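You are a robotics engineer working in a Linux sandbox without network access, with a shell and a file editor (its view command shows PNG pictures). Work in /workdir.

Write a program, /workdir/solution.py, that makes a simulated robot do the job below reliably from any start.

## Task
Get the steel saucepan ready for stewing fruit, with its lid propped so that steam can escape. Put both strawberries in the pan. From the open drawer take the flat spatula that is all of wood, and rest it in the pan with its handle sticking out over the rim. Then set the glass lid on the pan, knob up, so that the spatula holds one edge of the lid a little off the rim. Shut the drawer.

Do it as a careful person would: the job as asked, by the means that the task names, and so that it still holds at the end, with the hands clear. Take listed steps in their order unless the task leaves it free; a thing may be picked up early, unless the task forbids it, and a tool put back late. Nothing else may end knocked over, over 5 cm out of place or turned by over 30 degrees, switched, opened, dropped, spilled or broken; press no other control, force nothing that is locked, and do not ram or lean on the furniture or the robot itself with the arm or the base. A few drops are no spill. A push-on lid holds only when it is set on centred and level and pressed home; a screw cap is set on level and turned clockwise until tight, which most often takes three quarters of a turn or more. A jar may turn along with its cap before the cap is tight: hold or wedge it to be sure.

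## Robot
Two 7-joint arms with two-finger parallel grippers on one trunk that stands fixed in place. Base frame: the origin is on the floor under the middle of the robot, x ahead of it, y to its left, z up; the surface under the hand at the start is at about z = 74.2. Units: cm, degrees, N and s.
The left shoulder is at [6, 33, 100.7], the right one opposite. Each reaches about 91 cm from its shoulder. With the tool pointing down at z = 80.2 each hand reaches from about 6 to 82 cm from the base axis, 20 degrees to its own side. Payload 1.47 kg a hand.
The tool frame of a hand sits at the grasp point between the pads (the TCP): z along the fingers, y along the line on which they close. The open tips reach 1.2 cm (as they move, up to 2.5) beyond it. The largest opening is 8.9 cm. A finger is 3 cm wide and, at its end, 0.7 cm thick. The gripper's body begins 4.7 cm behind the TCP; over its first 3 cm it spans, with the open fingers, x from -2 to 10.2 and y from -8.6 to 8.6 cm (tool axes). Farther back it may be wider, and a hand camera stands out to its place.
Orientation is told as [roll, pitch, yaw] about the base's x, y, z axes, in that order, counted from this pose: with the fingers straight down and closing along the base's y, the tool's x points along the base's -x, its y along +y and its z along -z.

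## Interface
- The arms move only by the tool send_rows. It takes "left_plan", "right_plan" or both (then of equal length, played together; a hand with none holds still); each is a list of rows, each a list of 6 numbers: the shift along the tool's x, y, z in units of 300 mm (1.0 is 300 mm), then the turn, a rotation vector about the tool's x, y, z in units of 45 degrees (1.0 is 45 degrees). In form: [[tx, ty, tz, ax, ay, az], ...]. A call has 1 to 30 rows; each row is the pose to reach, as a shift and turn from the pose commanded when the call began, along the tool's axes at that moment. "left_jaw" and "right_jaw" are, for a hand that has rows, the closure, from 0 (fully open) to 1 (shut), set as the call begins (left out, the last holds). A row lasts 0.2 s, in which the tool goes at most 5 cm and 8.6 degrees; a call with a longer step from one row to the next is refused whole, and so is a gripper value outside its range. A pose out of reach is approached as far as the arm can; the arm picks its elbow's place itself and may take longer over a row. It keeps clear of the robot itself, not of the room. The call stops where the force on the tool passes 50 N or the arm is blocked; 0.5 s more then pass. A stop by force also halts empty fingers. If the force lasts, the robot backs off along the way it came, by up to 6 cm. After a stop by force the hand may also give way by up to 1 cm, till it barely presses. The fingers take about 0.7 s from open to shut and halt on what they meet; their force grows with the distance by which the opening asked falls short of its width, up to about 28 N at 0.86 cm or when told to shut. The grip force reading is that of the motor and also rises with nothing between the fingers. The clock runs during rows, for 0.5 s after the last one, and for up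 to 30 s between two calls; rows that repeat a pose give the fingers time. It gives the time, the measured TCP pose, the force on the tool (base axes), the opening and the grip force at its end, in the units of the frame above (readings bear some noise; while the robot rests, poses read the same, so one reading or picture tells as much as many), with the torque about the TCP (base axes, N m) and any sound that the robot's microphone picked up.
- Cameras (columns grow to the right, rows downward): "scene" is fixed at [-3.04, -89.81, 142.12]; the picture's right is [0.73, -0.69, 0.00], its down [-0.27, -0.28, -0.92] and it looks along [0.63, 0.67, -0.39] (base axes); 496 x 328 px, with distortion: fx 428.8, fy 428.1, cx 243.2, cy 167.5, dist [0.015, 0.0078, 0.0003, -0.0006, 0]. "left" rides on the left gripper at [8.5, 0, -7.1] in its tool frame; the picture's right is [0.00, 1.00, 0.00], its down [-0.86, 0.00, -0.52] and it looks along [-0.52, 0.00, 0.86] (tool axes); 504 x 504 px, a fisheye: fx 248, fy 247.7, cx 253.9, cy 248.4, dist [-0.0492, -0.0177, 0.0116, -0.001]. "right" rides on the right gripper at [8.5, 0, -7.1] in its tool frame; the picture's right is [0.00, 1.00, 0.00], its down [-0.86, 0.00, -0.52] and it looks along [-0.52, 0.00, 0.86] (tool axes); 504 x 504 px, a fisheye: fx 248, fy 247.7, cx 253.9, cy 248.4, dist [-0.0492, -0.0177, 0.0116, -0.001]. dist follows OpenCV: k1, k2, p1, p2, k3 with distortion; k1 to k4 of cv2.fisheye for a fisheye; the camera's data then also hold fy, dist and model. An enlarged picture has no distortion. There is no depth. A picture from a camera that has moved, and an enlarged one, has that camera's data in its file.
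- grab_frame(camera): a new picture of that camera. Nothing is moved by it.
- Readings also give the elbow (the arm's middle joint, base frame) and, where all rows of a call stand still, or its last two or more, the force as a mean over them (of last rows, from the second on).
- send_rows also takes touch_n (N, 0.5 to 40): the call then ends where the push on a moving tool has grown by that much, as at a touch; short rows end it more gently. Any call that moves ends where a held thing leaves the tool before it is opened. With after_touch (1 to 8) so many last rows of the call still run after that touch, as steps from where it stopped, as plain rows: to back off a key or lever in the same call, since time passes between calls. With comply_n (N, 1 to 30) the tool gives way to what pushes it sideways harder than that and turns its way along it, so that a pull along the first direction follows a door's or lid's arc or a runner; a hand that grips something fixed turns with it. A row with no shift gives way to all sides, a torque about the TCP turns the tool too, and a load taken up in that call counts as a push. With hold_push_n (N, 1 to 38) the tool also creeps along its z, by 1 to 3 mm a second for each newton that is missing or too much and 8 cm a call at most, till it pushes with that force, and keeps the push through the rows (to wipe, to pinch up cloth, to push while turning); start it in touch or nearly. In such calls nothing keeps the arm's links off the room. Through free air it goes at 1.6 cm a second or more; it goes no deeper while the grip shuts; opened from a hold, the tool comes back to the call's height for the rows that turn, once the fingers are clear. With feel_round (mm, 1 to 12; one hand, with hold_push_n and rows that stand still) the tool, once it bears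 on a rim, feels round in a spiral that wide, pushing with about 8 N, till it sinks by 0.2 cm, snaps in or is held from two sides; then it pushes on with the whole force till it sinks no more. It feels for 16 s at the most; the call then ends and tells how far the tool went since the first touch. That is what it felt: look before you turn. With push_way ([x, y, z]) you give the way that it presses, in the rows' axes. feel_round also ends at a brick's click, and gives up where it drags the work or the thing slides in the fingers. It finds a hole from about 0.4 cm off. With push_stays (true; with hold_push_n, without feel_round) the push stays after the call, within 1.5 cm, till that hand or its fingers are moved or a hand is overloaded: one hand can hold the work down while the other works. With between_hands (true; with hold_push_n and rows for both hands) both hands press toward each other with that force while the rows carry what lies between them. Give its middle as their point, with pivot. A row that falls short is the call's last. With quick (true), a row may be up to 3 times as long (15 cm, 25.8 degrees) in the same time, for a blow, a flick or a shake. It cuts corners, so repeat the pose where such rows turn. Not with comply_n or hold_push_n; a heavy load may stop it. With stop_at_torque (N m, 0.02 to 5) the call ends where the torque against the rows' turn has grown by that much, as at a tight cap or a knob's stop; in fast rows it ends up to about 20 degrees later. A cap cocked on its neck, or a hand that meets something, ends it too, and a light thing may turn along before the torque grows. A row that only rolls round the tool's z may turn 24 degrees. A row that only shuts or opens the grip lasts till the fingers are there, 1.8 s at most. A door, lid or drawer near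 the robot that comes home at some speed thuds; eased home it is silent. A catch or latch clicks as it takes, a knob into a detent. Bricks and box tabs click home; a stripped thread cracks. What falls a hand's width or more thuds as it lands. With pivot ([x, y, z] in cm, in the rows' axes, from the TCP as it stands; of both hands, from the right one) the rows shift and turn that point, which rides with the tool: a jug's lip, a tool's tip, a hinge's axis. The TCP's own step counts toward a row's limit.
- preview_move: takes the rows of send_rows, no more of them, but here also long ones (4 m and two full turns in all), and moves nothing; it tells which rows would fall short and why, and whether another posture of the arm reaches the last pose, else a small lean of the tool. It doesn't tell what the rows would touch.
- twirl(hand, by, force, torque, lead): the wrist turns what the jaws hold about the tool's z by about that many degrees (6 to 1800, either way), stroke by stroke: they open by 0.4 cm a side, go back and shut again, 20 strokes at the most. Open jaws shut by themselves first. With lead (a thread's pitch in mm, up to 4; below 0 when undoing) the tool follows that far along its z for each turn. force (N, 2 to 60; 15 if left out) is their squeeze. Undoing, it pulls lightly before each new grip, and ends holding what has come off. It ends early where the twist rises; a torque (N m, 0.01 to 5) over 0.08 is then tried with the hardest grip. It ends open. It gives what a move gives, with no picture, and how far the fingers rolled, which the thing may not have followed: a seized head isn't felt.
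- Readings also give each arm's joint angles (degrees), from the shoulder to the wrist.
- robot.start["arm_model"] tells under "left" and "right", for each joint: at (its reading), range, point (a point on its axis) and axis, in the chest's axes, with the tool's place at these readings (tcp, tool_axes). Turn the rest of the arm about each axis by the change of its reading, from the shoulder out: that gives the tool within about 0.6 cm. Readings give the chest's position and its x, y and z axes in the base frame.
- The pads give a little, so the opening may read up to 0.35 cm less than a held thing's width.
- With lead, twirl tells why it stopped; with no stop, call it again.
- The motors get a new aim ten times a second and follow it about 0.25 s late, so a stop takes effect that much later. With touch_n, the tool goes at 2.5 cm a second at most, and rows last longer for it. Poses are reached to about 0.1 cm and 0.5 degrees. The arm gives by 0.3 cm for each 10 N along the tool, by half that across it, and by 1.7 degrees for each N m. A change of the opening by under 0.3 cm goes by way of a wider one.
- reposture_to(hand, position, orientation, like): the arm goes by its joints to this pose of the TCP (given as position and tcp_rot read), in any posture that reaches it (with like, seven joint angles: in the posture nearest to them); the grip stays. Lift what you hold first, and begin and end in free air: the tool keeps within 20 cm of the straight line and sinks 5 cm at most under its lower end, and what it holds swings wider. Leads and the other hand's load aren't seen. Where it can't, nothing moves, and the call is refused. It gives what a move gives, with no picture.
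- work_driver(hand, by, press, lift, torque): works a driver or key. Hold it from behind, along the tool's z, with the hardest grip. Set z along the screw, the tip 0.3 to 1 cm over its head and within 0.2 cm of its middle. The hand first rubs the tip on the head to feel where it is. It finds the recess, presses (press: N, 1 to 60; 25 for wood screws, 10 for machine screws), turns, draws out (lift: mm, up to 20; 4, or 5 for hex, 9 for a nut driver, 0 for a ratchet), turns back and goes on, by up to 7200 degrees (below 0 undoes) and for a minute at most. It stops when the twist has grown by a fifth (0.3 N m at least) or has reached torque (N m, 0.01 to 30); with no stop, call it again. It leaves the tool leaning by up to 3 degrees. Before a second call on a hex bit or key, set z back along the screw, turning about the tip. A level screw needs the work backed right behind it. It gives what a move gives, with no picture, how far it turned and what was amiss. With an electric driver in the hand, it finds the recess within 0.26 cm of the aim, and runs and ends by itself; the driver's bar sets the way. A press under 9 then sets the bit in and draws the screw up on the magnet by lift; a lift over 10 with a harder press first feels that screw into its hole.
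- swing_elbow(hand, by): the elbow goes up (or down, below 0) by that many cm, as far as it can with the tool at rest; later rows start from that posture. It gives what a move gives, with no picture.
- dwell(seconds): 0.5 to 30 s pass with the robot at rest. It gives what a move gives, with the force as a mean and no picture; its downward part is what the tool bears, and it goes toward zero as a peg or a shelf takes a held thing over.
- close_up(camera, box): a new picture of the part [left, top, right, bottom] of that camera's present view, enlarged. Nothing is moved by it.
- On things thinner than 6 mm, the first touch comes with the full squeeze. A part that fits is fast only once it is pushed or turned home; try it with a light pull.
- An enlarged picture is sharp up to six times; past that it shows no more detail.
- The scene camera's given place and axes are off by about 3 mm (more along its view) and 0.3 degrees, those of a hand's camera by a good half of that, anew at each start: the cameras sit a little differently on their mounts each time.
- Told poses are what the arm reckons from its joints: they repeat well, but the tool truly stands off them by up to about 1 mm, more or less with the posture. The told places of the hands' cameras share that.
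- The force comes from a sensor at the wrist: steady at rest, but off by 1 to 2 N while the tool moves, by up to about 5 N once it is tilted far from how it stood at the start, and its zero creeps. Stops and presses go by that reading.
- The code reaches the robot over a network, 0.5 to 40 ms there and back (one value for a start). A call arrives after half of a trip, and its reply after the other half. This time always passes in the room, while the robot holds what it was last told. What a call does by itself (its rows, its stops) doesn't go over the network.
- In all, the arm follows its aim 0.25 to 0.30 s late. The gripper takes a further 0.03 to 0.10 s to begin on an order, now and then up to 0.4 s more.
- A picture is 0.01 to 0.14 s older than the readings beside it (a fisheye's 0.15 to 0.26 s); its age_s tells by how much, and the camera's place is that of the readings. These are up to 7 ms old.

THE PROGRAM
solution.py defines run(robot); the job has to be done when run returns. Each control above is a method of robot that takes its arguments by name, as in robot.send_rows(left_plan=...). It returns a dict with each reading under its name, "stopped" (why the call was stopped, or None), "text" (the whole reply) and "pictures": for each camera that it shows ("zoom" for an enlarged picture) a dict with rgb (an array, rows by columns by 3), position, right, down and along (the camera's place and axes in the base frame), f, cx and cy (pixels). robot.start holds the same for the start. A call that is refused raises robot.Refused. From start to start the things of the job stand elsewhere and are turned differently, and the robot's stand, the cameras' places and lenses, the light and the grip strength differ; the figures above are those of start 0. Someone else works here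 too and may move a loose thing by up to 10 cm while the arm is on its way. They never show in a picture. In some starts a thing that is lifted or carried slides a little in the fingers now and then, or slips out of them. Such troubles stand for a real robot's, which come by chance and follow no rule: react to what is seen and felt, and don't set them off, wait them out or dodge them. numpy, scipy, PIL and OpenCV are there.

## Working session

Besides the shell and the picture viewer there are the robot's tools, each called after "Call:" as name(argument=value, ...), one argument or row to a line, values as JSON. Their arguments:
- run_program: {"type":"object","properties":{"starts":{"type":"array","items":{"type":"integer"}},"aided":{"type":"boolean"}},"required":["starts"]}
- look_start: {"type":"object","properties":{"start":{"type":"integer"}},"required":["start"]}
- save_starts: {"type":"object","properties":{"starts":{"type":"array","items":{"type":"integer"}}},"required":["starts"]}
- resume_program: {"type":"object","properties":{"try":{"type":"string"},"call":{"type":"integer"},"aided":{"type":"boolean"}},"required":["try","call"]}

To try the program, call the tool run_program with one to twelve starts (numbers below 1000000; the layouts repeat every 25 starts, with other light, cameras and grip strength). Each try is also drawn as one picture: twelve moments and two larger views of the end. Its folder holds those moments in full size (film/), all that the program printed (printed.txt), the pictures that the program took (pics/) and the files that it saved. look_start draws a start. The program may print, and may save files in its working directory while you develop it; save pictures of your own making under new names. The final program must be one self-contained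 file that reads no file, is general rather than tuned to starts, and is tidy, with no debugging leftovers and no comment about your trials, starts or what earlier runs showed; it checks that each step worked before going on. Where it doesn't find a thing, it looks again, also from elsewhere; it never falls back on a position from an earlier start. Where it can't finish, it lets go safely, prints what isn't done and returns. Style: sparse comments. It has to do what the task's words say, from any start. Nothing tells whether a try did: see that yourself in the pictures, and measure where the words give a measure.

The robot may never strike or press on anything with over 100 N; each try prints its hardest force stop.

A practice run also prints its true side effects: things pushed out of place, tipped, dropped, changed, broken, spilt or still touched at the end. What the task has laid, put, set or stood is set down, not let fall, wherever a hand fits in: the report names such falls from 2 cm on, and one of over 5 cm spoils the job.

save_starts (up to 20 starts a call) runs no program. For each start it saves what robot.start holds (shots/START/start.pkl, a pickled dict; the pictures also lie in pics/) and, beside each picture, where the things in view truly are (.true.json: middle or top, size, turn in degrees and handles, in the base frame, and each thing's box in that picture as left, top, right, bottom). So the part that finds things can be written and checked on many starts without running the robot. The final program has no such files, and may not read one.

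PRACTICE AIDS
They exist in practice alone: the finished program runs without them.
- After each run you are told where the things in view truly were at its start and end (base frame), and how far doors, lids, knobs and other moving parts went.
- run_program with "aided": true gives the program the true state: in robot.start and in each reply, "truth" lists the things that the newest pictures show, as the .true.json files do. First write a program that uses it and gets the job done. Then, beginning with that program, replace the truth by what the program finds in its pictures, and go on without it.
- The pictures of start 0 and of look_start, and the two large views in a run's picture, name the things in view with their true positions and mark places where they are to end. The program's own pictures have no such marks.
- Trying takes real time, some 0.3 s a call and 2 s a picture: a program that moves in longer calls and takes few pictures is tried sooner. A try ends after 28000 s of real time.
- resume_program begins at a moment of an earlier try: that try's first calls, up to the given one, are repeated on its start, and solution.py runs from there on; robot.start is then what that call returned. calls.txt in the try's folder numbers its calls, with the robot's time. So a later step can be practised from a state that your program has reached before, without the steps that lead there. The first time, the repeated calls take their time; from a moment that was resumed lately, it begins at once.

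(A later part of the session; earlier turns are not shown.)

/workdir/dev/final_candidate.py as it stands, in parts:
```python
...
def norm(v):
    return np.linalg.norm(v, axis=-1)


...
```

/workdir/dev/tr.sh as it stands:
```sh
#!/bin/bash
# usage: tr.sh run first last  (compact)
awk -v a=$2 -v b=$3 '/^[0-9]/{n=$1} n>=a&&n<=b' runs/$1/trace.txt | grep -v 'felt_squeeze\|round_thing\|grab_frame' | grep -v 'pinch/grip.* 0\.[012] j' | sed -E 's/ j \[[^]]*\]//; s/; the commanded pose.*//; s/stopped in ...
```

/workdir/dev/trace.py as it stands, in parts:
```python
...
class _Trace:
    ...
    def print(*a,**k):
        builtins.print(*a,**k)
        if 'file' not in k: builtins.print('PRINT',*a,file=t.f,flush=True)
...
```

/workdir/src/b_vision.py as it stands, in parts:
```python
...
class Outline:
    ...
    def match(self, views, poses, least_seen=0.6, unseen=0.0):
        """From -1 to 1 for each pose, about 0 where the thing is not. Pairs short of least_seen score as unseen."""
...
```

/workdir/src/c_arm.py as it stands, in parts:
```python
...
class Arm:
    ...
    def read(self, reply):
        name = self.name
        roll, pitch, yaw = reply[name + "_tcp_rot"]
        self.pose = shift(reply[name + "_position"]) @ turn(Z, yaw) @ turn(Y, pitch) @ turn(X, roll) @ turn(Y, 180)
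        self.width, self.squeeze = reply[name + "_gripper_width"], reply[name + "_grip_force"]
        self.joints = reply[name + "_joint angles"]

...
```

```bash
cd /workdir; cat src/d_plan.py
```

```text
# ---------------------------------------------------------------- plans

POOR_GRIP = 20


def backed_off(poses, distances, slant=0.5):
    """The poses drawn back by each distance, between straight up (slant 0) and along the tool (1)."""
    way = unit((1 - slant) * Z - slant * poses[..., :3, 2])
    return np.stack([shift(distance * way) @ poses for distance in distances], axis=-3)


def lowest_tip(poses, width):
    corners = vec(*grid((-1.5, 1.5), (-width / 2 - 0.7, width / 2 + 0.7), [fingertip_reach(width)]))
    return apply(poses, corners)[..., 2].min(axis=-1)


def plan_berry_grasp(arm, berry, axis):
    """Grasp pose, opening and cost. The pads close across the berry, or else end to end: aslant it pops out."""
    swing, lean = grid(np.arange(-90, 91, 7.5), np.arange(0, 56, 5))
    azimuth = arm.bearing(berry) + swing
    poses = tool_pose(berry, azimuth, lean) @ shift(vec(lean / 70, 0, 0))
    too_deep = berry[2] - BERRY_RADIUS + 0.3 - lowest_tip(poses, 3.2)
    poses = poses @ shift(vec(0, 0, -too_deep / cos(lean)))
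    outline = vec(*grid((-3, 0, 3), (-7.5, -3.5, 3.5, 7.5), [-3]))
    crowding = np.clip(1.5 - arm.room.room_at(apply(poses, outline)), 0, 4).sum(axis=1)
    skew = np.interp(abs(wrap(2 * (azimuth - axis))) / 2,
                     (0, 15, 28, 38, 70, 80, 90), (0, 1.5, 7, 60, 60, 25, POOR_GRIP))
    cost = skew + abs(lean - 10) / 8 + abs(swing) * (1 + lean / 15) / 45 + crowding
    grasps = []
    for width, margin, squeezing_in in ((5.6, 0.8, 0), (4.8, 0.4, 8), (4.2, 0.0, 25)):
        best = arm.cheapest(backed_off(poses, (0, 2, 4.5, 8), 0.8), cost, hand_points(width), margin)
        if best is not None:
            grasps.append((poses[best], width, cost[best] + squeezing_in))
    return min(grasps, key=lambda grasp: grasp[2], default=(None, None, np.inf))


def blade_overlap(offset, azimuth):
    """How far a berry, at this offset from the pan's middle, is in the way of a spatula's blade."""
    beyond = -dot(offset, heading(azimuth))
    beside = abs(dot(offset, heading(azimuth + 90)))
    return np.clip(np.minimum(beyond - 0.6, 4.7 - beside), 0, None)


def plan_berry_release(arm, held, width, handle_azimuth):
    """Poses from the release of a berry, as low in the pan as the hand gets, back out of the pan."""
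    pan = arm.room.pan
    swing, lean, ahead, beside, fall = grid(np.arange(-90, 91, 15), np.arange(0, 51, 5), np.arange(-6, 5.1, 1),
                                            (-0.7, 0, 0.7), (0, 0.5, 1, 1.4, 1.8, 2.2, 2.6, 3, 3.5, 4.1))
    azimuth = arm.bearing(pan) + swing
    offset = ahead[:, None] * heading(azimuth) + beside[:, None] * heading(azimuth + 90)
    spot = pan * (1, 1, 0) + offset + vec(0, 0, PAN_FLOOR + BERRY_RADIUS + fall)
    cost = (5 * fall + 12 * np.clip(fall - 1.2, 0, None) + 2.5 * blade_overlap(offset, handle_azimuth)
            - 0.4 * dot(offset, heading(handle_azimuth)) + abs(swing) * (1 + lean / 15) / 60 + abs(lean - 12) / 20)
    for other in arm.room.berries:
        cost += 12 * np.clip(3.7 - norm((spot - other)[:, :2]), 0, None)
    ways = backed_off(tool_pose(spot, azimuth, lean) @ shift(-held), (0, 1.5, 3, 5, 7.5, 11), 0.3)
    ways[:, -1] = shift(-fall[:, None] * Z) @ ways[:, -1]
    points = np.vstack([hand_points(width), held + 1.5 * np.array([X, -X, Z, unit(Z - X)])])
    best = arm.cheapest(ways, cost, points, 0.45)
    return None if best is None else (ways[best], fall[best])


def plan_berry_relay(giver, held, axis, width):
    """Poses from setting a berry on bare counter, where the other arm can grip it well, back to above it."""
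    room, taker = giver.room, giver.partner
    depth, y, lean, swing = grid(np.arange(5, 24, 2), np.arange(-30, 31, 2),
                                 np.arange(0, 56, 5), np.arange(-60, 61, 20))
    spot = vec(room.edge + depth, y, COUNTER_TOP + BERRY_RADIUS)
    azimuth = giver.bearing(spot) + swing
    axis = axis + azimuth - azimuth_of(giver.aim[:3, 0])
    free = np.min([room.room_at(spot), room.level_gap(spot)] + [norm(spot - other) - 2 for other in room.berries], 0)
    cost = (np.clip(11 - free, 0, None) ** 2 / 4 + np.clip(norm(spot - taker.shoulder) - 60, 0, None) / 3
            + np.clip(9 - depth, 0, None) + abs(lean - np.degrees(np.arccos(-giver.aim[2, 2]))) / 15
            + abs(wrap(2 * (axis - taker.bearing(spot)))) / 30 + abs(swing) / 40)
    ways = backed_off(tool_pose(spot, azimuth, lean) @ shift(-held), (0, 1.2, 4, 7), 0.7)
    for _ in range(12):
        best = giver.cheapest(ways, cost, hand_points(width), 0.65)
        if best is None or plan_berry_grasp(taker, spot[best], axis[best])[2] < 0.7 * POOR_GRIP:
            return None if best is None else ways[best]
        cost += 50 * (norm(spot - spot[best]) < 3) * (swing == swing[best])
    return None


def spatula_grips():
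    """Tool poses in the spatula's frame, and how much each is to be avoided. Held by its rounded end, it swivels."""
    along, facing, lean = grid((9, 11, 13, 15, 17, 19, 21, 22.5, 24, 25.5, 27, 28), (180, 0), np.arange(0, 61, 5))
    grips = tool_pose(vec(along, 0, 0), facing, lean) @ shift(vec(np.minimum(lean / 15, 1.1), 0, 0))
    too_deep = 0.05 - SHAFT_RADIUS - lowest_tip(grips, 1.2)
    cost = lean / 12 + np.interp(along, (9, 13, 24, 25.5, 27, 28), (0.3, 0, 0.7, 1.6, 12, 20))
    return grips @ shift(vec(0, 0, -too_deep / cos(lean))), cost


def blade_leads(grip):
    return grip[..., 0, 0] < 0


def carried_spatula(grip):
    """Its points in the tool frame, both as gripped and as it may sag between the pads."""
    points, pads = apply(inverse(grip), spatula_points()), shift(2 * Z)
    return np.vstack([points, apply(pads @ turn(Y, -np.clip(points[:, 0].mean(), -10, 10)) @ inverse(pads), points)])


def plan_spatula_rest(arm, grip):
    """Tool poses from the spatula's rest in the pan back to above it, and their cost."""
    room = arm.room
    azimuth = np.arange(0, 360, 10.0)
    rest = resting_spatula(room.pan, azimuth)
    on_rim = shift(17.5 * X)
    stages = [shift(rise * Z + out * heading(azimuth)) @ rest @ on_rim @ turn(Y, level) @ inverse(on_rim) @ grip
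              for rise, out, level in ((0, 0, 0), (1.5, 0.3, 0), (3, 2, 10), (4.5, 3.5, 24))]
    ways = np.stack(stages, axis=1)
    cost = (arm.posture(ways[:, 0])[2] / 50) ** 2 + np.clip(30 - abs(wrap(azimuth - room.pan_handle)), 0, None) / 10
    for berry in room.berries:
        cost += 6 * blade_overlap(berry - room.pan, azimuth)
    if room.lid is not None:
        cost += np.clip(LID_RADIUS + 3 - norm(place_of(rest @ shift(SPATULA_LENGTH * X) - room.lid)[:, :2]), 0, 3) / 2
    best = arm.cheapest(ways, cost, hand_points(3.0), 0.7)
    if best is None:
        return None, np.inf
    return ways[best], cost[best] + 2 * max(0, 2.5 - arm.slack(ways[best]).min())


def plan_drawer_exit(arm, start, grip, spare=0.0):
    """Way on which the held spatula leaves the drawer: lift, draw back, raise the near end, slip out."""
    room = arm.room
    ends = ends_of(start @ inverse(grip))
    near, far = ends[np.argsort(ends[:, 0])]
    hinge = unit(np.cross(Z, far - near))
    points = np.vstack([hand_points(1.2)[::2], apply(inverse(grip), spatula_points())])
    beside = np.clip(room.end + 13 - start[1, 3], 0, 3) * Y
    best, best_score = None, 0
    for back, lift, pitch in zip(*grid((-1.5, 0, 2, 4, 7, 10), (6, 7.5), (0, 14, 20, 28))):
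        lifted = shift(2.5 * Z) @ start
        drawn = shift(3.5 * Z - back * X + beside) @ start
        raised = shift(far + lift * Z - back * X + beside) @ turn(hinge, pitch) @ shift(-far) @ start
        excess = max(0, apply(raised, points)[:, 0].max() - room.edge + 2.5)
        freed = shift(-excess * X + Z) @ raised
        out = shift((COUNTER_TOP + 3.5 - apply(freed, points)[:, 2].min()) * Z) @ freed
        route = [lifted, drawn, raised, freed, out]
        way = interpolate(route, 1.5, 4.0)
        if arm.slack(way).min() > spare - 0.3:
            gaps = np.minimum(arm.clearance(way, points), 2.5)
            score = gaps.min() + 0.5 * gaps.mean() - pitch / 200
            if gaps.min() > 0.4 + spare and score > best_score:
                best, best_score = route, score
    return best


def plan_spatula_grasp(arm, spatula):
    """A grip that can be taken where the spatula lies; if possible, one that also serves for resting it."""
    in_drawer = spatula[2, 3] < DRAWER_WALL_TOP
    grips, cost = spatula_grips()
    ways = backed_off(spatula @ grips, (0.3, 2, 4, 7, 10), 0.6)
    usable = (arm.slack(ways) > 0).all(axis=1)
    usable[usable] = usable.any() and (arm.clearance(ways[usable], hand_points(2.6)) > 0.7).all(axis=1)
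    grips, cost = grips[usable], cost[usable]
    cost += [min(plan_spatula_rest(arm, grip)[1], 9 if in_drawer else 90 - 10 * blade_leads(grip)) for grip in grips]
    if in_drawer:
        cost += 30 * np.clip(abs(grips[:, 0, 2]) - 0.3, 0, None)
        cost += np.clip(apply(spatula @ grips, hand_points(1.2))[..., 0].max(axis=1) - arm.room.edge + 4, 0, None) / 2
    for grip in grips[np.argsort(cost)]:
        if not in_drawer or plan_drawer_exit(arm, spatula @ grip, grip, spare=0.45):
            return grip
    return None


def plan_spatula_slide(arm, spatula):
    """Pose with the shut fingertips on the spatula, and the shift that makes room round it for a grip."""
    room = arm.room
    along, azimuth, lean, slant = grid(np.arange(2, 28.6, 0.5), (90, 75, 60, 45), (0, -6, -12), (0, 15, 30))
    spot = apply(spatula, vec(along, 0, np.interp(along, (4, 8), (0.1, SHAFT_RADIUS)) + sin(slant)))
    poses = tool_pose(spot, azimuth, lean, -slant) @ shift(-fingertip_reach(0) * Z)
    cost = abs(spot[:, 0] - room.edge + 12) + (90 - azimuth) / 10 - lean / 2 + slant + 20 * (along < 9)
    best = arm.cheapest(backed_off(poses, (0, 4, 8, 12)), cost, hand_points(0.5), 0.7)
    if best is None:
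        return None
    outward = np.clip(ends_of(spatula)[:, 0].min() - room.front - 7, 0, 7)
    return poses[best], vec(-outward, np.clip(room.end + 13.2 - spot[best, 1], 0, 6), 0)


def bare_spots(arm):
    """Poses in which the spatula can lie on the counter, their cost, and how far their blades point from the arm."""
    room = arm.room
    depth, y, swing = grid(np.r_[3, 4, 5:26:2], np.arange(-70, 71, 2), np.arange(-120, 121, 10))
    middle = vec(room.edge + depth, y, COUNTER_TOP + SHAFT_RADIUS)
    spots = shift(middle) @ turn(Z, arm.bearing(middle) + 180 + swing) @ shift(-13 * X)
    outline = apply(spots, spatula_points()[::2])
    crowding = np.clip(2 - room.room_at(outline), 0, None).mean(axis=1)
    free = np.minimum(room.room_at(outline), room.level_gap(outline)).min(axis=1)
    cost = abs(swing) / 5 + np.clip(6 - free, 0, None) + abs(depth - 12) / 8 + 40 * crowding + 3 * (depth < 5)
    usable = (room.level_gap(outline).min(axis=1) > 2) & (crowding < 0.3) & (depth > 2.5 + 2 * abs(spots[:, 0, 0]))
    return spots[usable], cost[usable], abs(swing[usable])


def plan_spatula_regrip(arm, grip):
    """Tool pose that lays the spatula down for a grip that reaches the pan, or at least one that turns it round."""
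    grips, grip_cost = spatula_grips()
    cost = grip_cost + [plan_spatula_rest(arm, better)[1] for better in grips]
    order = np.argsort(cost)[:min(40, np.isfinite(cost).sum())]
    turning = [index for index in np.argsort(grip_cost)[:16] if blade_leads(grips[index]) and not blade_leads(grip)]
    spots, spot_cost, swing = bare_spots(arm)
    for choices, limit in ((order[cost[order] < cost.min() + 8], 60), (turning, 120), (order, 120)):
        near = swing <= limit
        for index in choices if near.any() else ():
            ways = np.concatenate([backed_off(spots[near] @ g, (0.6, 7), 0.5) for g in (grip, grips[index])], axis=1)
            best = arm.cheapest(ways, spot_cost[near], hand_points(4.0), 0.7)
            if best is not None:
                return spots[near][best] @ grip
    return None


def lid_grip(azimuth, lean):
    """Tool pose on the knob, in the lid's frame."""
    grip = tool_pose(KNOB_HEIGHT * Z, azimuth, lean)
    too_deep = 3.3 - lowest_tip(grip, 2 * KNOB_RADIUS)
    return grip @ shift(vec(0, 0, -np.minimum(too_deep / cos(lean), 1.15)))


def propped_lid(pan, azimuth):
    """Pose of the lid on the rim and on a spatula whose handle leaves the pan at the azimuth."""
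    return shift(vec(pan[0], pan[1], RIM_TOP + 0.2) + 0.15 * heading(azimuth)) @ turn(heading(azimuth - 90), 6.5)


def plan_lid_rest(arm, grip, target):
    """Tool poses from the lid's rest back to above it. Its low edge dips in clear of the rim, then moves up to it."""
    swing = np.arange(-60, 61, 10.0)
    spin = arm.bearing(place_of(target)) + swing - azimuth_of(grip[:3, 0])
    uphill = -unit(target[:3, 2] * (1, 1, 0))
    ways = np.stack([shift(rise * Z + aside * uphill) @ target @ turn(Z, spin) @ grip
                     for rise, aside in ((0, 0), (0.15, 0), (0.6, 0.35), (2, 0.35), (5, 0.35))], axis=1)
    best = arm.cheapest(ways, abs(swing) / 20, hand_points(6.0), 1.0)
    return None if best is None else ways[best]


def plan_lid_grasp(arm, lid, target):
    """The most upright grip on the knob with which the lid can be both taken and set at the target."""
    swing = np.arange(-60, 61, 10.0)
    azimuth = arm.bearing(place_of(lid)) + swing - azimuth_of(lid[:3, 0])
    for spare in (1.5, 0.3):
        for lean in np.arange(10, 66, 5.0):
            rest = plan_lid_rest(arm, lid_grip(0, lean), target)
            grips = lid_grip(azimuth, lean)
            ways = np.concatenate([backed_off(lid @ grips, (0, 7), 0.7), backed_off(lid @ grips, [4], 0)], axis=1)
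            best = arm.cheapest(ways, abs(swing) / 20, hand_points(6.5), 1.0)
            if rest is not None and best is not None and arm.slack(np.vstack([rest, ways[best]])).min() > spare:
                return grips[best]
    return None
```

```bash
cd /workdir; dev/tr.sh 054_start265 130 216 2 | cut -c1-150 | head -120; sed -n 205,216p runs/054_start265/calls.txt | cut -c1-300; ls runs/054_start265 runs/054_start265/film; cat dev/off.py; cat dev/trace.py
```

```text
  
13
14
  
14
  
  
14
  
  
15
  
15
  
15
  
15
15
  
  
16
16
  
16
16
17
17
  
17
17
  
17
  
18
18
18
  
18
  
18
  
18
  
19
  
19
19
19
  
19
19
  
20
20
20
  
20
20
  
21
  
  
  
  
  
  
PR
21
  
  
  
  
205 277.7 s dwell
206 277.8 s grab_frame
207 279.2 s send_rows
208 280.4 s send_rows
209 280.5 s preview_move
210 286.9 s send_rows
211 287.9 s dwell
212 288.0 s grab_frame
213 289.1 s dwell
214 289.1 s grab_frame
215 290.7 s send_rows
216 290.8 s preview_move
runs/054_start265:
calls.txt
film
film.png
log.pkl
pics
printed.txt
solution.py
trace.txt

runs/054_start265/film:
00_0s.png
01_29s.png
02_45s.png
03_68s.png
04_90s.png
05_113s.png
06_135s.png
07_169s.png
08_216s.png
09_269s.png
10_322s.png
11_381s.png
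exec(open('/workdir/dev/ev.py').read())
exec(''.join(open(f'/workdir/src/{f}.py').read() for f in ('c_arm','d_plan','e_job')))
from common import load
class FR:
    class Refused(Exception): pass
    def preview_move(s,**k): return {'text':''}
def mkjob(s):
    d,th=load(s); r=FR(); r.start=d; j=Job(r); room=j.room
    T={t['name']+(str(t['size'][1]) if t['name']=='strawberry' else ''):t for t in th}
    c=T['centre top drawer']['centre']; room.front=c[0]-20.7; room.end=c[1]-39.1; room.edge=c[0]+7.4
    p=T['saucepan']; room.pan_handle=p['yaw']; room.pan=vec(*p['centre'][:2],COUNTER_TOP)-8.3*heading(p['yaw'])
    room.lid=shift(vec(*T['saucepan lid']['centre'][:2],COUNTER_TOP)); j.T=T
    t=T['wooden spatula']; j.spat=shift(np.array(t['centre'])-0.05*Z)@turn(Z,t['yaw']+180)@shift(-SPATULA_LENGTH/2*X)
    for a in j.arms:
        a.aim=a.pose=a.parking_pose(); a.width=0.5
        def mv(*poses,a=a,**k): a.aim=a.pose=poses[-1]; a.last=poses
        a.move=mv
    return j
def rpy(p,r): return shift(np.array(p,float))@turn(Z,r[2])@turn(Y,r[1])@turn(X,r[0])@turn(Y,180)
def why(arm,goal,n=8):
    points=arm.points(); ends=np.array([arm.aim,goal]); g=arm.clearance(ends,points); print('ends',g,arm.slack(ends))
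    for route in list(arm.routes(goal))[::4][:n+6]:
        way=interpolate([arm.aim,*route],1.5,5.0); fe=norm(place_of(way)[:,None]-place_of(ends))
        least=np.minimum(1.2,(g-0.4+0.15*fe).min(axis=1)); d=arm.clearance(way,points)-least
        print(place_of(route[0]),place_of(route[-2]) if len(route)>1 else '','slack %.1f'%arm.slack(way).min(),'clear %.1f at %d/%d'%(d.min(),d.argmin(),len(d)))


# ---- development tracing (not part of the final program)
import pickle as _pickle, time as _time, traceback as _tb, sys as _sys
class _Trace:
    def __init__(s, robot):
        s.t0=_time.time(); s.r=robot; s.start=robot.start; s.Refused=robot.Refused; s.pics=[]; s.f=open('trace.txt','w'); s.n=0; s.h='right'
        s.truth=robot.start.get('truth'); s.last={}; s.reply=robot.start
        for c,p in robot.start.get('pictures',{}).items(): s.keep(c,p,robot.start,'start')
    def keep(s,c,p,r,who):
        q=dict(p); q['rgb']=cv2.imencode('.png',p['rgb'])[1]
        st={k:v for k,v in s.reply.items() if k.endswith(('_position','_tcp_rot','_width'))}
        s.pics.append(dict(n=s.n,cam=c,pic=q,truth=r.get('truth'),state=st,who=who))
    def note(s,*a):
        print(*a,file=s.f,flush=True)
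    def __getattr__(s,name):
        fn=getattr(s.r,name)
        def call(**kw):
            who='/'.join(f.name for f in _tb.extract_stack()[:-1] if f.name not in('_run_module_as_main','_run_code','<module>','run','_run','call','send','main','<lambda>','attempt','<listcomp>','follow','complete'))[-60:]
            if s.n>900 or _time.time()-s.t0>1500: raise SystemExit('CAP')
            r=fn(**kw); s.n+=1
            if 'left_position' in r: s.reply=r
            if r.get('truth'): s.truth=r['truth']
            for c,p in r.get('pictures',{}).items(): s.keep(c,p,r,who)
            if name=='preview_move':
                if 'short' in r['text']: s.note(s.n,who,'PREVIEW',r['text'][:200])
            elif name=='dwell' and 'look' in who: pass
            elif name in('send_rows','reposture_to','dwell'):
                h=s.h=kw.get('hand') or ('left' if 'left_plan' in kw else 'right' if 'right_plan' in kw else s.h)
                ex=[l[:150] for l in r['text'].split('\n') if not l.startswith(('time_s','left_','right_','chest','left joints','right joints','stops so'))]
                s.note(s.n,'t%.0f'%r['time_s'],who,h[0],r[h+'_position'],r[h+'_tcp_rot'],'F',r[h+'_ft_force'],'w',r[h+'_gripper_width'],r[h+'_grip_force'],'j',[int(j) for j in r[h+'_joint angles']],*ex)
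            else: s.note(s.n,who,name,kw.get('camera'))
            for t in r.get('truth') or []:
                if t['name'] in('strawberry','saucepan','saucepan lid','wooden spatula','centre top drawer'):
                    k=t['name']+str(t.get('size',[0,''])[1]); v=np.array(t['centre']+[t.get('yaw',0)/10,t.get('tilt',0)/10])
                    if k not in s.last or abs(v-s.last[k]).max()>0.15:
                        s.last[k]=v; s.note('        TRUE',k,t['centre'],t.get('yaw'),t.get('tilt'))
            return r
        return call
def _show(v):
    if isinstance(v,np.ndarray) and v.shape==(4,4): return '%s az%.0f el%.0f tilt%.0f'%(np.round(v[:3,3],1).tolist(),azimuth_of(v[:3,0]),np.degrees(np.arcsin(v[2,0])),np.degrees(np.arccos(min(1,abs(v[2,2])))))
    if isinstance(v,(list,tuple)): return '('+' '.join(_show(x) for x in v)+')'
    return 'None' if v is None else str(np.round(np.float64(v),1).tolist())
def _wrap(name):
    fn=globals()[name]
    def call(*a,**k):
        DBG.clear(); r=fn(*a,**k)
        v=r@shift(SPATULA_LENGTH/2*X) if 'spatula' in name and 'grip' not in name and r is not None else r
        TR.note('    SEE',name[5:],_show(v),'|',*['%.2f'%d for d in DBG[:6]]); return r
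    globals()[name]=call
for _n in [n for n in globals() if n.startswith('find_') and n not in('find_round_thing','find_grip') or n=='pan_looks_the_same']: _wrap(_n)
_run=run
def run(robot):
    global print, TR
    t=TR=_Trace(robot)
    import builtins, signal
    signal.alarm(1700)
    def print(*a,**k):
        builtins.print(*a,**k)
        if 'file' not in k: builtins.print('PRINT',*a,file=t.f,flush=True)
    try: _run(t)
    except Exception as e:
        print('CRASH',repr(e)[:200],[(f.name,f.lineno) for f in _tb.extract_tb(e.__traceback__)][-5:])
    finally:
        t.note('cpu',_time.process_time()); _pickle.dump(t.pics,open('log.pkl','wb'))
```

```bash
cd /workdir; cat dev/tr.sh dev/at.sh; grep -n "" runs/054_start265/trace.txt | sed -n '/rest_spatula/,$p' | head -100 | cut -c1-220 | grep -v "grab_frame" | tail -70
```

```text
#!/bin/bash
# usage: tr.sh run first last  (compact)
awk -v a=$2 -v b=$3 '/^[0-9]/{n=$1} n>=a&&n<=b' runs/$1/trace.txt | grep -v 'felt_squeeze\|round_thing\|grab_frame' | grep -v 'pinch/grip.* 0\.[012] j' | sed -E 's/ j \[[^]]*\]//; s/; the commanded pose.*//; s/stopped in row ([0-9]+) \((left|right) hand\):/STOP\1/; s/the force on the tool changed by as much as was asked/touch/; s/the held thing left the tool/left-tool/; s/, /,/g; s/^ +/  /; s#/travel/move#/T#; s#/look_at##; s#(t[0-9]+) [^ ]*/([^ /]*/[^ /]*) #\1 \2 #; s/(\.[0-9])[0-9],/\1,/g; s/(\.[0-9])[0-9]\]/\1]/g; s/\] \[(-?[0-9]+)\.[0-9],(-?[0-9]+)\.[0-9],(-?[0-9]+)\.[0-9]\] F/] \1,\2,\3 F/; s/F \[-?[01]\.[0-9],-?[01]\.[0-9],-?[01]\.[0-9]\] //; s/strawberry/sb/; s/wooden spatula5.7/spat/; s/saucepan lid18.0/lid/' | cut -c1-${4:-190}
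#!/bin/bash
# usage: at.sh run k before after [width] : trace round the k-th PRINT
n=$(grep -n "PRINT" runs/$1/trace.txt | sed -n "$2p" | cut -d: -f1); c=$(head -$n runs/$1/trace.txt | grep -o '^[0-9]*' | tail -1)
dev/tr.sh $1 $((c-$3)) $((c+$4)) ${5:-140}
187:    SEE flat_spatula [45.0, -17.0, 74.8] az4 el0 tilt0 | 0.53
188:178 t230 rest_spatula/take_spatula/close_on_spatula/travel/move r [39.08, -17.43, 83.54] [-0.5, -0.2, -176.0] F [0.4, 0.5, -0.1] w 2.56 0.1 j [5, -7, 19, 148, 4, 38, 17]
190:    SEE spatula_again [44.9, -17.0, 74.8] az4 el0 tilt0 | 0.61 0.46
191:181 t235 rest_spatula/take_spatula/close_on_spatula/feel r [39.06, -17.32, 77.73] [-0.5, -0.1, -176.5] F [0.0, 0.3, 0.1] w 2.56 0.1 j [5, 3, 19, 150, -1, 26, 22]
192:182 t237 rest_spatula/take_spatula/close_on_spatula/feel r [39.07, -17.3, 76.74] [-0.5, 0.0, -176.5] F [-0.2, 0.0, 0.2] w 2.56 0.1 j [5, 5, 19, 150, -3, 24, 23] stopped in row 6 (right hand): the force on the tool ch
193:183 t238 rest_spatula/take_spatula/close_on_spatula/move r [39.06, -17.31, 76.84] [-0.5, 0.0, -176.5] F [0.1, 0.2, -0.2] w 2.56 0.1 j [5, 5, 19, 150, -2, 24, 23]
195:    SEE spatula_again [45.0, -17.0, 74.8] az3 el0 tilt0 | 0.58 0.51
196:186 t240 rest_spatula/take_spatula/close_on_spatula/grip r [39.05, -17.33, 76.84] [-0.3, 0.0, -176.5] F [0.2, 0.1, 0.1] w 1.08 20.7 j [5, 5, 19, 150, -3, 24, 24]
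197:        TRUE wooden spatula5.7 [44.8, -16.9, 74.8] -176.0 19
198:187 t245 rest_spatula/take_spatula/lift_spatula/move r [31.06, -16.6, 101.53] [0.0, -14.1, -176.5] F [0.1, 0.4, -0.3] w 1.08 21.2 j [8, -25, 16, 130, 11, 87, 17]
199:        TRUE wooden spatula5.7 [36.1, -16.3, 98.1] -176.0 24
200:189 t252 rest_spatula/lay_spatula_down/travel/move r [64.96, -57.88, 97.79] [-0.3, -0.3, -79.6] F [-0.2, 0.1, -0.3] w 1.08 21.1 j [-17, 35, -8, 65, 4, 79, -125]
201:        TRUE wooden spatula5.7 [63.9, -52.2, 95.7] -80.0 19
202:190 t255 rest_spatula/lay_spatula_down/feel r [64.96, -57.85, 93.67] [-0.4, -0.2, -79.6] F [-0.3, 0.4, 0.5] w 1.08 21.0 j [-17, 36, -8, 71, 4, 72, -125] stopped in row 13 (right hand): the force on the tool changed b
203:        TRUE wooden spatula5.7 [63.9, -52.2, 91.6] -80.0 19
204:191 t257 rest_spatula/lay_spatula_down/let_go/grip r [64.96, -57.85, 93.67] [-0.4, -0.2, -79.6] F [-0.1, 0.1, -0.1] w 2.81 0.1 j [-17, 36, -8, 71, 4, 72, -125]
205:192 t258 rest_spatula/lay_spatula_down/back_off/move r [64.97, -57.83, 99.63] [-0.4, -0.2, -79.6] F [-0.2, 0.2, -0.4] w 2.81 0.0 j [-18, 36, -7, 61, 4, 82, -125]
206:194 t262 spatula/look_for_spatula/look_down_on/aim_camera/travel/move r [51.79, -48.1, 113.52] [0.3, 30.2, 161.6] F [0.0, 0.4, -0.1] w 2.81 0.0 j [-16, -21, -1, 122, -1, 48, 1]
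208:    SEE flat_spatula [64.0, -51.8, 91.6] az100 el0 tilt0 | 0.58
209:198 t267 rest_spatula/take_spatula/close_on_spatula/travel/move r [58.79, -41.62, 103.4] [5.4, 51.7, 121.9] F [-0.2, 0.3, -0.4] w 2.59 0.0 j [-35, 0, 42, 119, -60, 58, 100]
210:199 t270 rest_spatula/take_spatula/close_on_spatula/travel/move r [61.63, -38.95, 99.17] [0.1, 60.1, 100.3] F [-0.2, 0.1, -0.2] w 2.59 0.1 j [-20, 23, 42, 103, -73, 89, 124]
212:    SEE spatula_again [64.1, -51.8, 91.6] az100 el0 tilt0 | 0.64 0.52
213:202 t274 rest_spatula/take_spatula/close_on_spatula/feel r [62.41, -42.34, 94.56] [0.1, 60.1, 100.3] F [-0.2, 0.3, -0.1] w 2.59 0.0 j [-21, 27, 39, 105, -77, 84, 128]
214:203 t276 rest_spatula/take_spatula/close_on_spatula/feel r [62.45, -43.05, 93.56] [0.1, 60.1, 100.2] F [-0.2, 0.4, 0.4] w 2.59 0.4 j [-22, 28, 38, 105, -78, 83, 128] stopped in row 7 (right hand): the force on the to
215:204 t277 rest_spatula/take_spatula/close_on_spatula/move r [62.45, -43.06, 93.66] [0.1, 60.1, 100.3] F [-0.4, 0.3, 0.0] w 2.59 0.2 j [-22, 28, 38, 105, -78, 83, 128]
217:    SEE spatula_again [64.1, -51.8, 91.6] az100 el0 tilt0 | 0.61 0.48
218:207 t279 rest_spatula/take_spatula/close_on_spatula/grip r [62.46, -43.06, 93.68] [0.1, 60.1, 100.3] F [-0.1, 0.0, 0.0] w 1.24 20.6 j [-22, 28, 38, 105, -78, 83, 128]
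219:208 t280 rest_spatula/take_spatula/lift_spatula/move r [62.35, -41.83, 97.52] [0.1, 60.0, 100.3] F [-0.3, -0.1, -0.9] w 1.24 21.1 j [-21, 24, 39, 104, -75, 85, 124]
220:        TRUE wooden spatula5.7 [63.9, -50.8, 94.0] -80.0 16
221:210 t287 rest_spatula/travel/move r [57.29, 14.26, 108.18] [0.7, 52.8, -120.1] F [0.7, 0.0, 0.4] w 1.24 20.9 j [-5, 21, 52, 104, 3, 11, -26]
222:        TRUE strawberry3.4 [58.2, 38.9, 92.6] 165.0 53
223:        TRUE saucepan17.8 [62.3, 30.2, 95.9] -65.0 0
224:        TRUE strawberry3.2 [62.1, 37.0, 92.8] 154.0 21
225:        TRUE wooden spatula5.7 [61.7, 21.3, 102.8] 58.0 26
226:        TRUE strawberry3.4 [58.2, 39.0, 92.6] 163.0 54
229:    SEE ooks_the_same 0.0 | 0.13
230:PRINT rest_spatula: the pan has been moved
231:215 t291 recover/lift_clear/withdraw/move r [57.27, 14.35, 114.09] [0.0, 52.8, -120.0] F [-0.7, 0.7, -1.0] w 1.2 20.9 j [-7, 19, 54, 97, 5, 20, -25]
232:        TRUE strawberry3.4 [57.9, 39.3, 92.6] 165.0 54
233:        TRUE saucepan17.8 [62.2, 30.6, 95.9] -64.0 0
234:        TRUE strawberry3.2 [61.8, 37.4, 92.8] 155.0 21
235:        TRUE wooden spatula5.7 [61.3, 21.3, 108.0] 59.0 30
236:217 t294 recover/travel/move r [59.04, -5.65, 108.06] [3.9, 54.9, -166.5] F [-0.3, 0.3, -0.5] w 1.2 20.4 j [-6, -4, 32, 123, -60, 14, 68]
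237:        TRUE wooden spatula5.7 [67.2, -4.5, 102.3] 9.0 27
238:218 t295 recover/travel/square_forearm/reposture r [59.09, -5.76, 108.15] [4.0, 54.9, -166.4] F [-0.3, 0.6, -0.7] w 1.2 20.9 j [-6, -4, 32, 123, -59, 14, 68]
239:219 t299 recover/travel/move r [62.24, -41.79, 97.4] [-0.2, 60.3, 99.8] F [-0.5, 0.0, -0.5] w 1.2 21.3 j [-13, 22, 29, 104, -72, 82, 124]
240:        TRUE wooden spatula5.7 [63.9, -50.7, 93.8] -79.0 14
241:220 t302 recover/feel r [62.44, -43.03, 93.74] [0.0, 60.0, 100.0] F [-0.2, 0.6, 0.5] w 1.2 20.7 j [-14, 25, 28, 105, -74, 79, 127] stopped in row 10 (right hand): the force on the tool changed by as much as was asked
242:        TRUE wooden spatula5.7 [64.1, -52.1, 91.6] -80.0 10
243:221 t303 recover/let_go/grip r [62.44, -43.03, 93.74] [0.0, 60.0, 100.0] F [-0.3, 0.2, -0.1] w 2.52 0.0 j [-14, 25, 28, 105, -74, 79, 127]
244:        TRUE wooden spatula5.7 [64.2, -52.1, 91.6] -80.0 0
245:222 t305 recover/lift_clear/withdraw/move r [62.45, -42.96, 99.8] [0.0, 60.0, 99.9] F [-0.6, 0.4, -0.3] w 2.52 0.0 j [-14, 20, 28, 103, -71, 81, 121]
246:224 t309 st_spatula/spatula_rests/look_down_on/aim_camera/travel/move r [61.92, 16.31, 113.27] [-15.1, 37.1, -140.0] F [-0.2, 0.2, -0.2] w 2.52 0.1 j [4, 40, 56, 64, -24, 51, 5]
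249:    SEE pan None | 0.00 0.04
251:    SEE pan [58.5, 38.5, 91.0] | 0.32 0.39 0.28 0.09 0.25 0.05
252:232 t314 atula_rests/relocate_pan/look_down_on/aim_camera/travel/move r [53.07, 24.88, 113.31] [15.3, 37.5, -127.6] F [0.7, 0.0, 0.2] w 2.52 0.1 j [30, 35, 41, 62, -50, 58, 27]
254:    SEE pan [58.5, 38.3, 91.0] | 0.45 0.39 0.25 0.05 0.21 0.07
255:    SEE pan_handle -64.0 | 0.53
256:    SEE resting_spatula None | 0.17
257:236 t316 rest_spatula/watch_pan/aim_camera/travel/move l [32.91, 54.18, 114.49] [30.0, 60.1, 179.0] F [-0.6, -1.2, 1.0] w 3.96 0.0 j [3, -57, -53, 134, 20, 68, -64]
259:240 t322 spatula/look_for_spatula/look_down_on/aim_camera/travel/move r [51.9, -47.85, 113.63] [-0.2, 30.0, 162.1] F [-0.3, 0.0, 0.0] w 2.52 0.1 j [-15, -21, -2, 122, -1, 49, 0]
261:244 t325 spatula/look_for_spatula/look_down_on/aim_camera/travel/move r [56.94, -53.95, 116.09] [-15.0, 7.4, 138.7] F [-0.1, 0.1, -0.1] w 2.52 0.0 j [-19, 7, -9, 79, 14, 82, 11]
263:248 t329 spatula/look_for_spatula/look_down_on/aim_camera/travel/move r [59.53, -45.8, 116.13] [15.1, 7.5, -174.4] F [-0.4, -0.1, 0.2] w 2.52 0.1 j [-7, 7, 0, 80, -13, 81, -11]
265:    SEE flat_spatula [64.3, -51.8, 91.6] az100 el0 tilt0 | 0.59
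266:    SEE stray_spatula [64.3, -51.8, 91.5] az100 el0 tilt0 | 0.65
267:252 t335 rest_spatula/take_spatula/close_on_spatula/travel/move r [61.7, -37.44, 99.29] [-0.4, 60.4, 99.7] F [-1.0, 0.4, 0.5] w 2.52 0.1 j [10, 19, 7, 102, -63, 81, 122]
269:    SEE spatula_again [64.4, -51.8, 91.6] az100 el0 tilt0 | 0.64 0.49
270:255 t339 rest_spatula/take_spatula/close_on_spatula/feel r [62.49, -40.86, 94.49] [-0.1, 60.4, 99.9] F [-0.5, 0.3, 0.0] w 2.52 0.0 j [7, 23, 5, 104, -66, 75, 125]
271:256 t342 rest_spatula/take_spatula/close_on_spatula/feel r [62.6, -41.63, 93.57] [-0.1, 60.4, 99.9] F [-0.5, 0.1, 0.2] w 2.52 0.1 j [7, 24, 4, 105, -67, 73, 126] stopped in row 8 (right hand): the force on the tool c
272:257 t342 rest_spatula/take_spatula/close_on_spatula/move r [62.6, -41.63, 93.57] [-0.1, 60.4, 99.9] F [-0.6, 0.0, 0.0] w 2.52 0.1 j [7, 24, 4, 105, -67, 73, 126]
```

View /workdir/runs/054_start265/film.png

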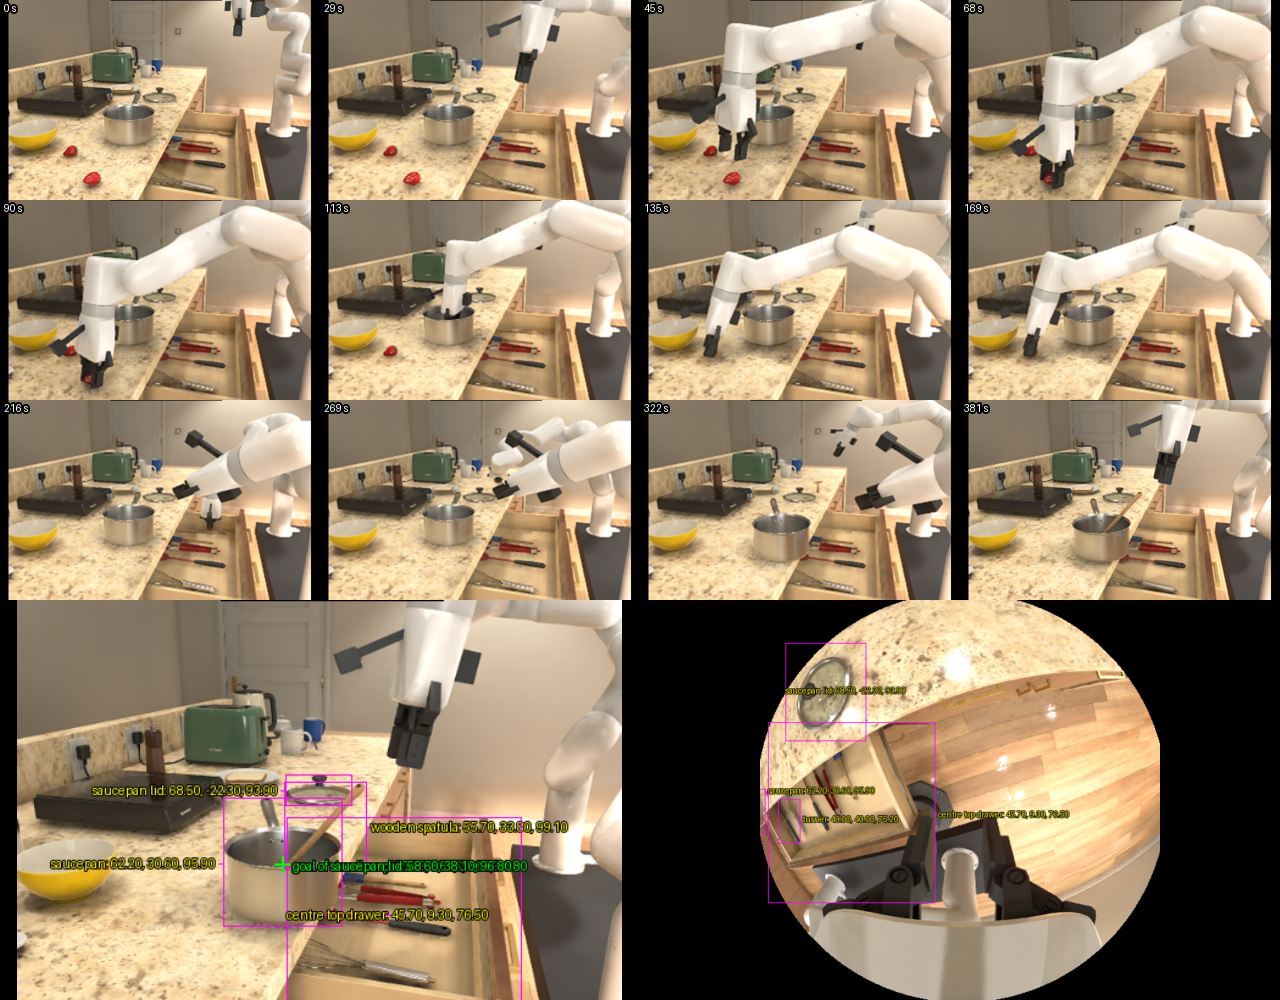

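```bash
cd /workdir; cat > dev/sag.py <<'E'
import re,glob,numpy as np
from scipy.spatial.transform import Rotation as R
rows=[]
for f in sorted(glob.glob('runs/*/trace.txt')):
    L=open(f).read().split('\n')
    if not any('TRUE' in l for l in L): continue
    tool=None; sp=None; g=None; cur=None
    def rel():
        Rm=R.from_euler('xyz',tool[1],degrees=True).as_matrix()@np.diag([-1,1,-1])
        return Rm.T@(sp-tool[0])-np.array([0,0,2.0]),Rm
    pend=None
    for l in L+['0 t0 end r [0,0,0] [0,0,0] F [0,0,0] w 0 0']:
        m=re.match(r'(\d+) t\d+ (\S+) r (\[.*?\]) (\[.*?\]) F (\[.*?\]) w (\S+) (\S+)',l)
        if m:
            if pend and sp is not None:
                who,w,sq=pend
                if 'spatula/grip' in who and sq>10:
                    v,Rm=rel(); lean=np.degrees(np.arccos(-Rm[2,2]))
                    cur=dict(run=f.split('/')[1],lean=lean,v=v,w=w,sq=sq,z=tool[0][2],s=[],d=np.linalg.norm((Rm@v)[:2])); rows.append(cur)
                elif cur is not None and sq>10 and ('travel' in who or 'lift_spatula' in who):
                    v,Rm=rel(); cur['s'].append(np.degrees(np.arctan2(abs(np.cross(cur['v'][::2],v[::2])),cur['v'][::2]@v[::2])))
                elif sq<10 or 'feel' in who: cur=None
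            tool=(np.array(eval(m[3])),eval(m[4])); pend=(m[2],float(m[6]),float(m[7]))
        m=re.search(r'TRUE wooden spatula\S* (\[.*?\])',l)
        if m: sp=np.array(eval(m[1]))
rows=[r for r in rows if r['s'] and r['d']>3.5]
print(len(rows))
for lo,hi in((0,12),(12,22),(22,32),(32,42),(42,52),(52,57),(57,70)):
    for a,b in((3.5,6),(6,8),(8,10),(10,16)):
        q=[max(r['s']) for r in rows if lo<=r['lean']<hi and a<=r['d']<b]
        if q: print(lo,hi,'d',a,b,len(q),sorted(int(x) for x in q)[-10:])
for r in rows:
    if max(r['s'])>12: print(r['run'],'lean%.0f d%.1f w%.2f sq%.0f z%.0f'%(r['lean'],r['d'],r['w'],r['sq'],r['z']),[int(x) for x in r['s']])
E
python dev/sag.py 2>&1 | grep -v Deprec
```

```text
  v,Rm=rel(); cur['s'].append(np.degrees(np.arctan2(abs(np.cross(cur['v'][::2],v[::2])),cur['v'][::2]@v[::2])))
209
0 12 d 3.5 6 26 [0, 0, 0, 0, 1, 1, 1, 1, 1, 41]
0 12 d 6 8 21 [0, 0, 0, 0, 0, 1, 29, 41, 42, 45]
0 12 d 8 10 32 [0, 0, 0, 0, 0, 0, 0, 0, 0, 3]
0 12 d 10 16 26 [0, 0, 0, 0, 1, 3, 7, 28, 36, 46]
12 22 d 3.5 6 6 [0, 0, 0, 0, 5, 6]
12 22 d 8 10 8 [0, 2, 3, 4, 4, 4, 4, 5]
12 22 d 10 16 7 [0, 2, 4, 4, 5, 12, 68]
22 32 d 3.5 6 6 [0, 0, 0, 1, 3, 70]
22 32 d 6 8 1 [2]
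22 32 d 10 16 2 [0, 8]
32 42 d 3.5 6 4 [0, 0, 2, 2]
32 42 d 6 8 1 [0]
32 42 d 8 10 5 [0, 7, 8, 11, 54]
32 42 d 10 16 1 [15]
42 52 d 3.5 6 10 [0, 0, 0, 0, 0, 0, 1, 1, 2, 3]
42 52 d 6 8 8 [0, 0, 0, 1, 4, 5, 8, 11]
42 52 d 8 10 18 [7, 7, 8, 10, 10, 12, 20, 59, 60, 104]
42 52 d 10 16 17 [2, 3, 4, 6, 6, 13, 17, 31, 53, 59]
52 57 d 3.5 6 1 [1]
52 57 d 8 10 2 [5, 6]
57 70 d 3.5 6 3 [0, 1, 3]
57 70 d 6 8 3 [3, 3, 22]
57 70 d 8 10 1 [5]
022_start0 lean0 d7.6 w1.23 sq28 z77 [42]
022_start6 lean50 d8.7 w1.28 sq28 z94 [0, 60]
022_start9 lean50 d8.5 w1.27 sq28 z94 [7, 18, 20]
023_start21 lean0 d6.5 w1.24 sq25 z77 [29]
025_start10 lean0 d10.3 w1.27 sq28 z77 [36, 36]
025_start24 lean50 d8.7 w1.29 sq28 z94 [7, 59, 58]
026_start33 lean0 d6.0 w1.25 sq24 z77 [41, 41]
036_start39 lean5 d5.5 w1.12 sq27 z77 [41, 41]
042_start47 lean15 d11.1 w1.28 sq28 z77 [6, 12, 12]
042_start49 lean20 d12.5 w1.59 sq28 z77 [23, 68, 68]
042_start49 lean50 d9.2 w1.29 sq28 z94 [7, 104, 103]
042_start50 lean0 d7.9 w1.24 sq28 z77 [45, 43]
044_start81 lean0 d10.4 w1.28 sq28 z77 [28, 27]
044_start81 lean40 d9.4 w1.28 sq28 z94 [7, 54, 54]
044_start81 lean0 d13.3 w1.63 sq28 z94 [0, 46, 46]
046_start80 lean45 d8.7 w1.28 sq28 z94 [8, 8, 12, 12, 12, 12]
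052_start165 lean50 d13.1 w1.65 sq28 z94 [1, 17, 17]
052_start165 lean39 d12.0 w1.16 sq28 z104 [13, 15, 15]
052_start190 lean50 d12.6 w1.61 sq28 z94 [9, 59, 59]
052_start190 lean50 d12.2 w1.61 sq28 z93 [4, 13, 10]
052_start190 lean50 d12.4 w1.61 sq28 z93 [3, 31]
052_start215 lean50 d12.6 w1.64 sq28 z94 [9, 53, 53]
053_start148 lean30 d5.3 w1.21 sq28 z94 [0, 70, 69]
054_start265 lean60 d7.5 w1.24 sq21 z94 [10, 16, 21, 22, 11]
```

```bash
cd /workdir; sed -n '/^def find_grip/,$p' src/b_vision.py | head -70
```

```text
def find_grip(views, outline, tool, grip):
    """The tool's pose in the frame of a held thing that may have slipped a little, and its score."""
    before = outline.match(views, (tool @ inverse(grip))[None])[0]
    pose, score = outline.refine(views, lambda *slip: tool @ inverse(slipped(grip, *slip)), (1.0, 0.4, 6))
    DBG.extend([before, score])
    return (inverse(pose) @ tool, score) if score > max(0.25, before + 0.08) else (grip, before)


def find_lid_grip(views, tool, grip):
    return find_grip(views, lid_outline(0.25, 60), tool, grip)[0]


def find_spatula_grip(views, tool, grip):
    """If the spatula is not about where it was gripped, it may have swung right round. None if it is not seen."""
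    outline = spatula_outline(0.45)
    found, score = find_grip(views, outline, tool, grip)
    if score < 0.4:
        swung = slipped(grip, 0, 0, *grid(*2 * [np.arange(-45, 46, 1.5)]))
        pose, _ = outline.best(views, tool @ inverse(swung), len(views))
        found, score = max((found, score), find_grip(views, outline, tool, inverse(pose) @ tool), key=lambda f: f[1])
    return found if score > 0.3 else None


def find_berries(view, room):
    """Middle of each strawberry on the counter or in the pan, and the azimuth in which its tip points."""
    height = COUNTER_TOP + BERRY_RADIUS
    mirrored = 0.22 * (norm((view.meet(RIM_TOP) - room.pan)[..., :2]) < PAN_OUTER)
    red = ndimage.binary_opening(view.redness > 0.5 + mirrored, iterations=2)
    red = ndimage.binary_fill_holes(ndimage.binary_dilation(red, iterations=8, mask=view.redness > 0.37 + mirrored))
    darkness = np.nanmedian(view.colour[..., 0]) - view.colour[..., 0] + np.clip(-2 * view.redness - 0.2, 0, 0.4)
    leaves = view.rays[ndimage.binary_closing(ndimage.binary_opening(red | (darkness > 0.8)), iterations=2) & ~red]
    labels, _ = ndimage.label(ndimage.binary_closing(red, iterations=3))
    found = []
    for label in np.flatnonzero(np.bincount(labels[labels > 0]) > 12):
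        rays = view.rays[labels == label]
        distance = norm(view.meet(height, rays.mean(axis=0)) - view.place)
        spreads, axes = np.linalg.eigh(np.cov(rays.T * distance))
        lengthwise = (rays - rays.mean(axis=0)) @ axes[:, 2]
        touching_pair = spreads[2] > 1.25 ** 2
        for flesh in (rays[lengthwise < 0], rays[lengthwise >= 0]) if touching_pair else (rays,):
            area = len(flesh) * (distance / view.focal[0]) ** 2
            if not 2.5 < area < 15 or spreads[2] > 2.4 ** 2:
                continue
            ray = np.vstack([flesh, leaves[norm(leaves - flesh.mean(axis=0)) * distance < 2.2]]).mean(axis=0)
            middle = view.meet(height, ray)
            tip = unit((norm(flesh - ray) * distance) ** 12 @ (flesh - ray))
            if room.edge < view.meet(COUNTER_TOP, ray)[0] and middle[0] < room.edge + 42:
                found.append((middle, azimuth_of(view.meet(height, ray + tip / distance) - middle)))
                DBG.append(area)
    return found


def find_all_berries(views, room):
    """The strawberries that most views agree on, each as the nearest view has it."""
    sightings = [(middle, view) for view in views for middle, _ in find_berries(view, room)]
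    berries = []
    for middle, view in sorted(sightings, key=lambda sighting: norm(sighting[0] - sighting[1].place)):
        same = [berry for berry in berries if norm(berry[0] - middle) < 3 and view not in berry[1]]
        if same:
            min(same, key=lambda berry: norm(berry[0] - middle))[1].append(view)
        else:
            berries.append((middle, [view]))
    return [middle for middle, _ in sorted(berries, key=lambda berry: -len(berry[1]))[:BERRY_COUNT]]


class Clutter:
    """Map of the counter: it is bare where two views agree on its pattern."""

    CELL = 0.4
```

```bash
cd /workdir; sed -i "s/v,Rm=rel(); cur\['s'\].append(/v,Rm=rel()\n                    if abs(np.linalg.norm(v)-np.linalg.norm(cur['v']))<2.5: cur['s'].append(/" dev/sag.py; python -W ignore dev/sag.py | tail -22
```

```text
32 42 d 3.5 6 4 [0, 0, 2, 2]
32 42 d 6 8 1 [0]
32 42 d 8 10 5 [0, 7, 7, 8, 11]
32 42 d 10 16 1 [15]
42 52 d 3.5 6 10 [0, 0, 0, 0, 0, 0, 1, 1, 2, 3]
42 52 d 6 8 8 [0, 0, 0, 1, 4, 5, 8, 11]
42 52 d 8 10 18 [6, 7, 7, 7, 7, 8, 10, 10, 12, 20]
42 52 d 10 16 17 [2, 3, 4, 6, 6, 9, 9, 13, 17, 31]
52 57 d 3.5 6 1 [1]
52 57 d 8 10 2 [5, 6]
57 70 d 3.5 6 3 [0, 1, 3]
57 70 d 6 8 3 [3, 3, 22]
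57 70 d 8 10 1 [5]
022_start9 lean50 d8.5 w1.27 sq28 z94 [7, 18, 20]
042_start47 lean15 d11.1 w1.28 sq28 z77 [6, 12, 12]
042_start49 lean20 d12.5 w1.59 sq28 z77 [23]
046_start80 lean45 d8.7 w1.28 sq28 z94 [8, 8, 12, 12, 12, 12]
052_start165 lean50 d13.1 w1.65 sq28 z94 [1, 17, 17]
052_start165 lean39 d12.0 w1.16 sq28 z104 [13, 15, 15]
052_start190 lean50 d12.2 w1.61 sq28 z93 [4, 13, 10]
052_start190 lean50 d12.4 w1.61 sq28 z93 [3, 31]
054_start265 lean60 d7.5 w1.24 sq21 z94 [10, 16, 21, 22, 11]
```

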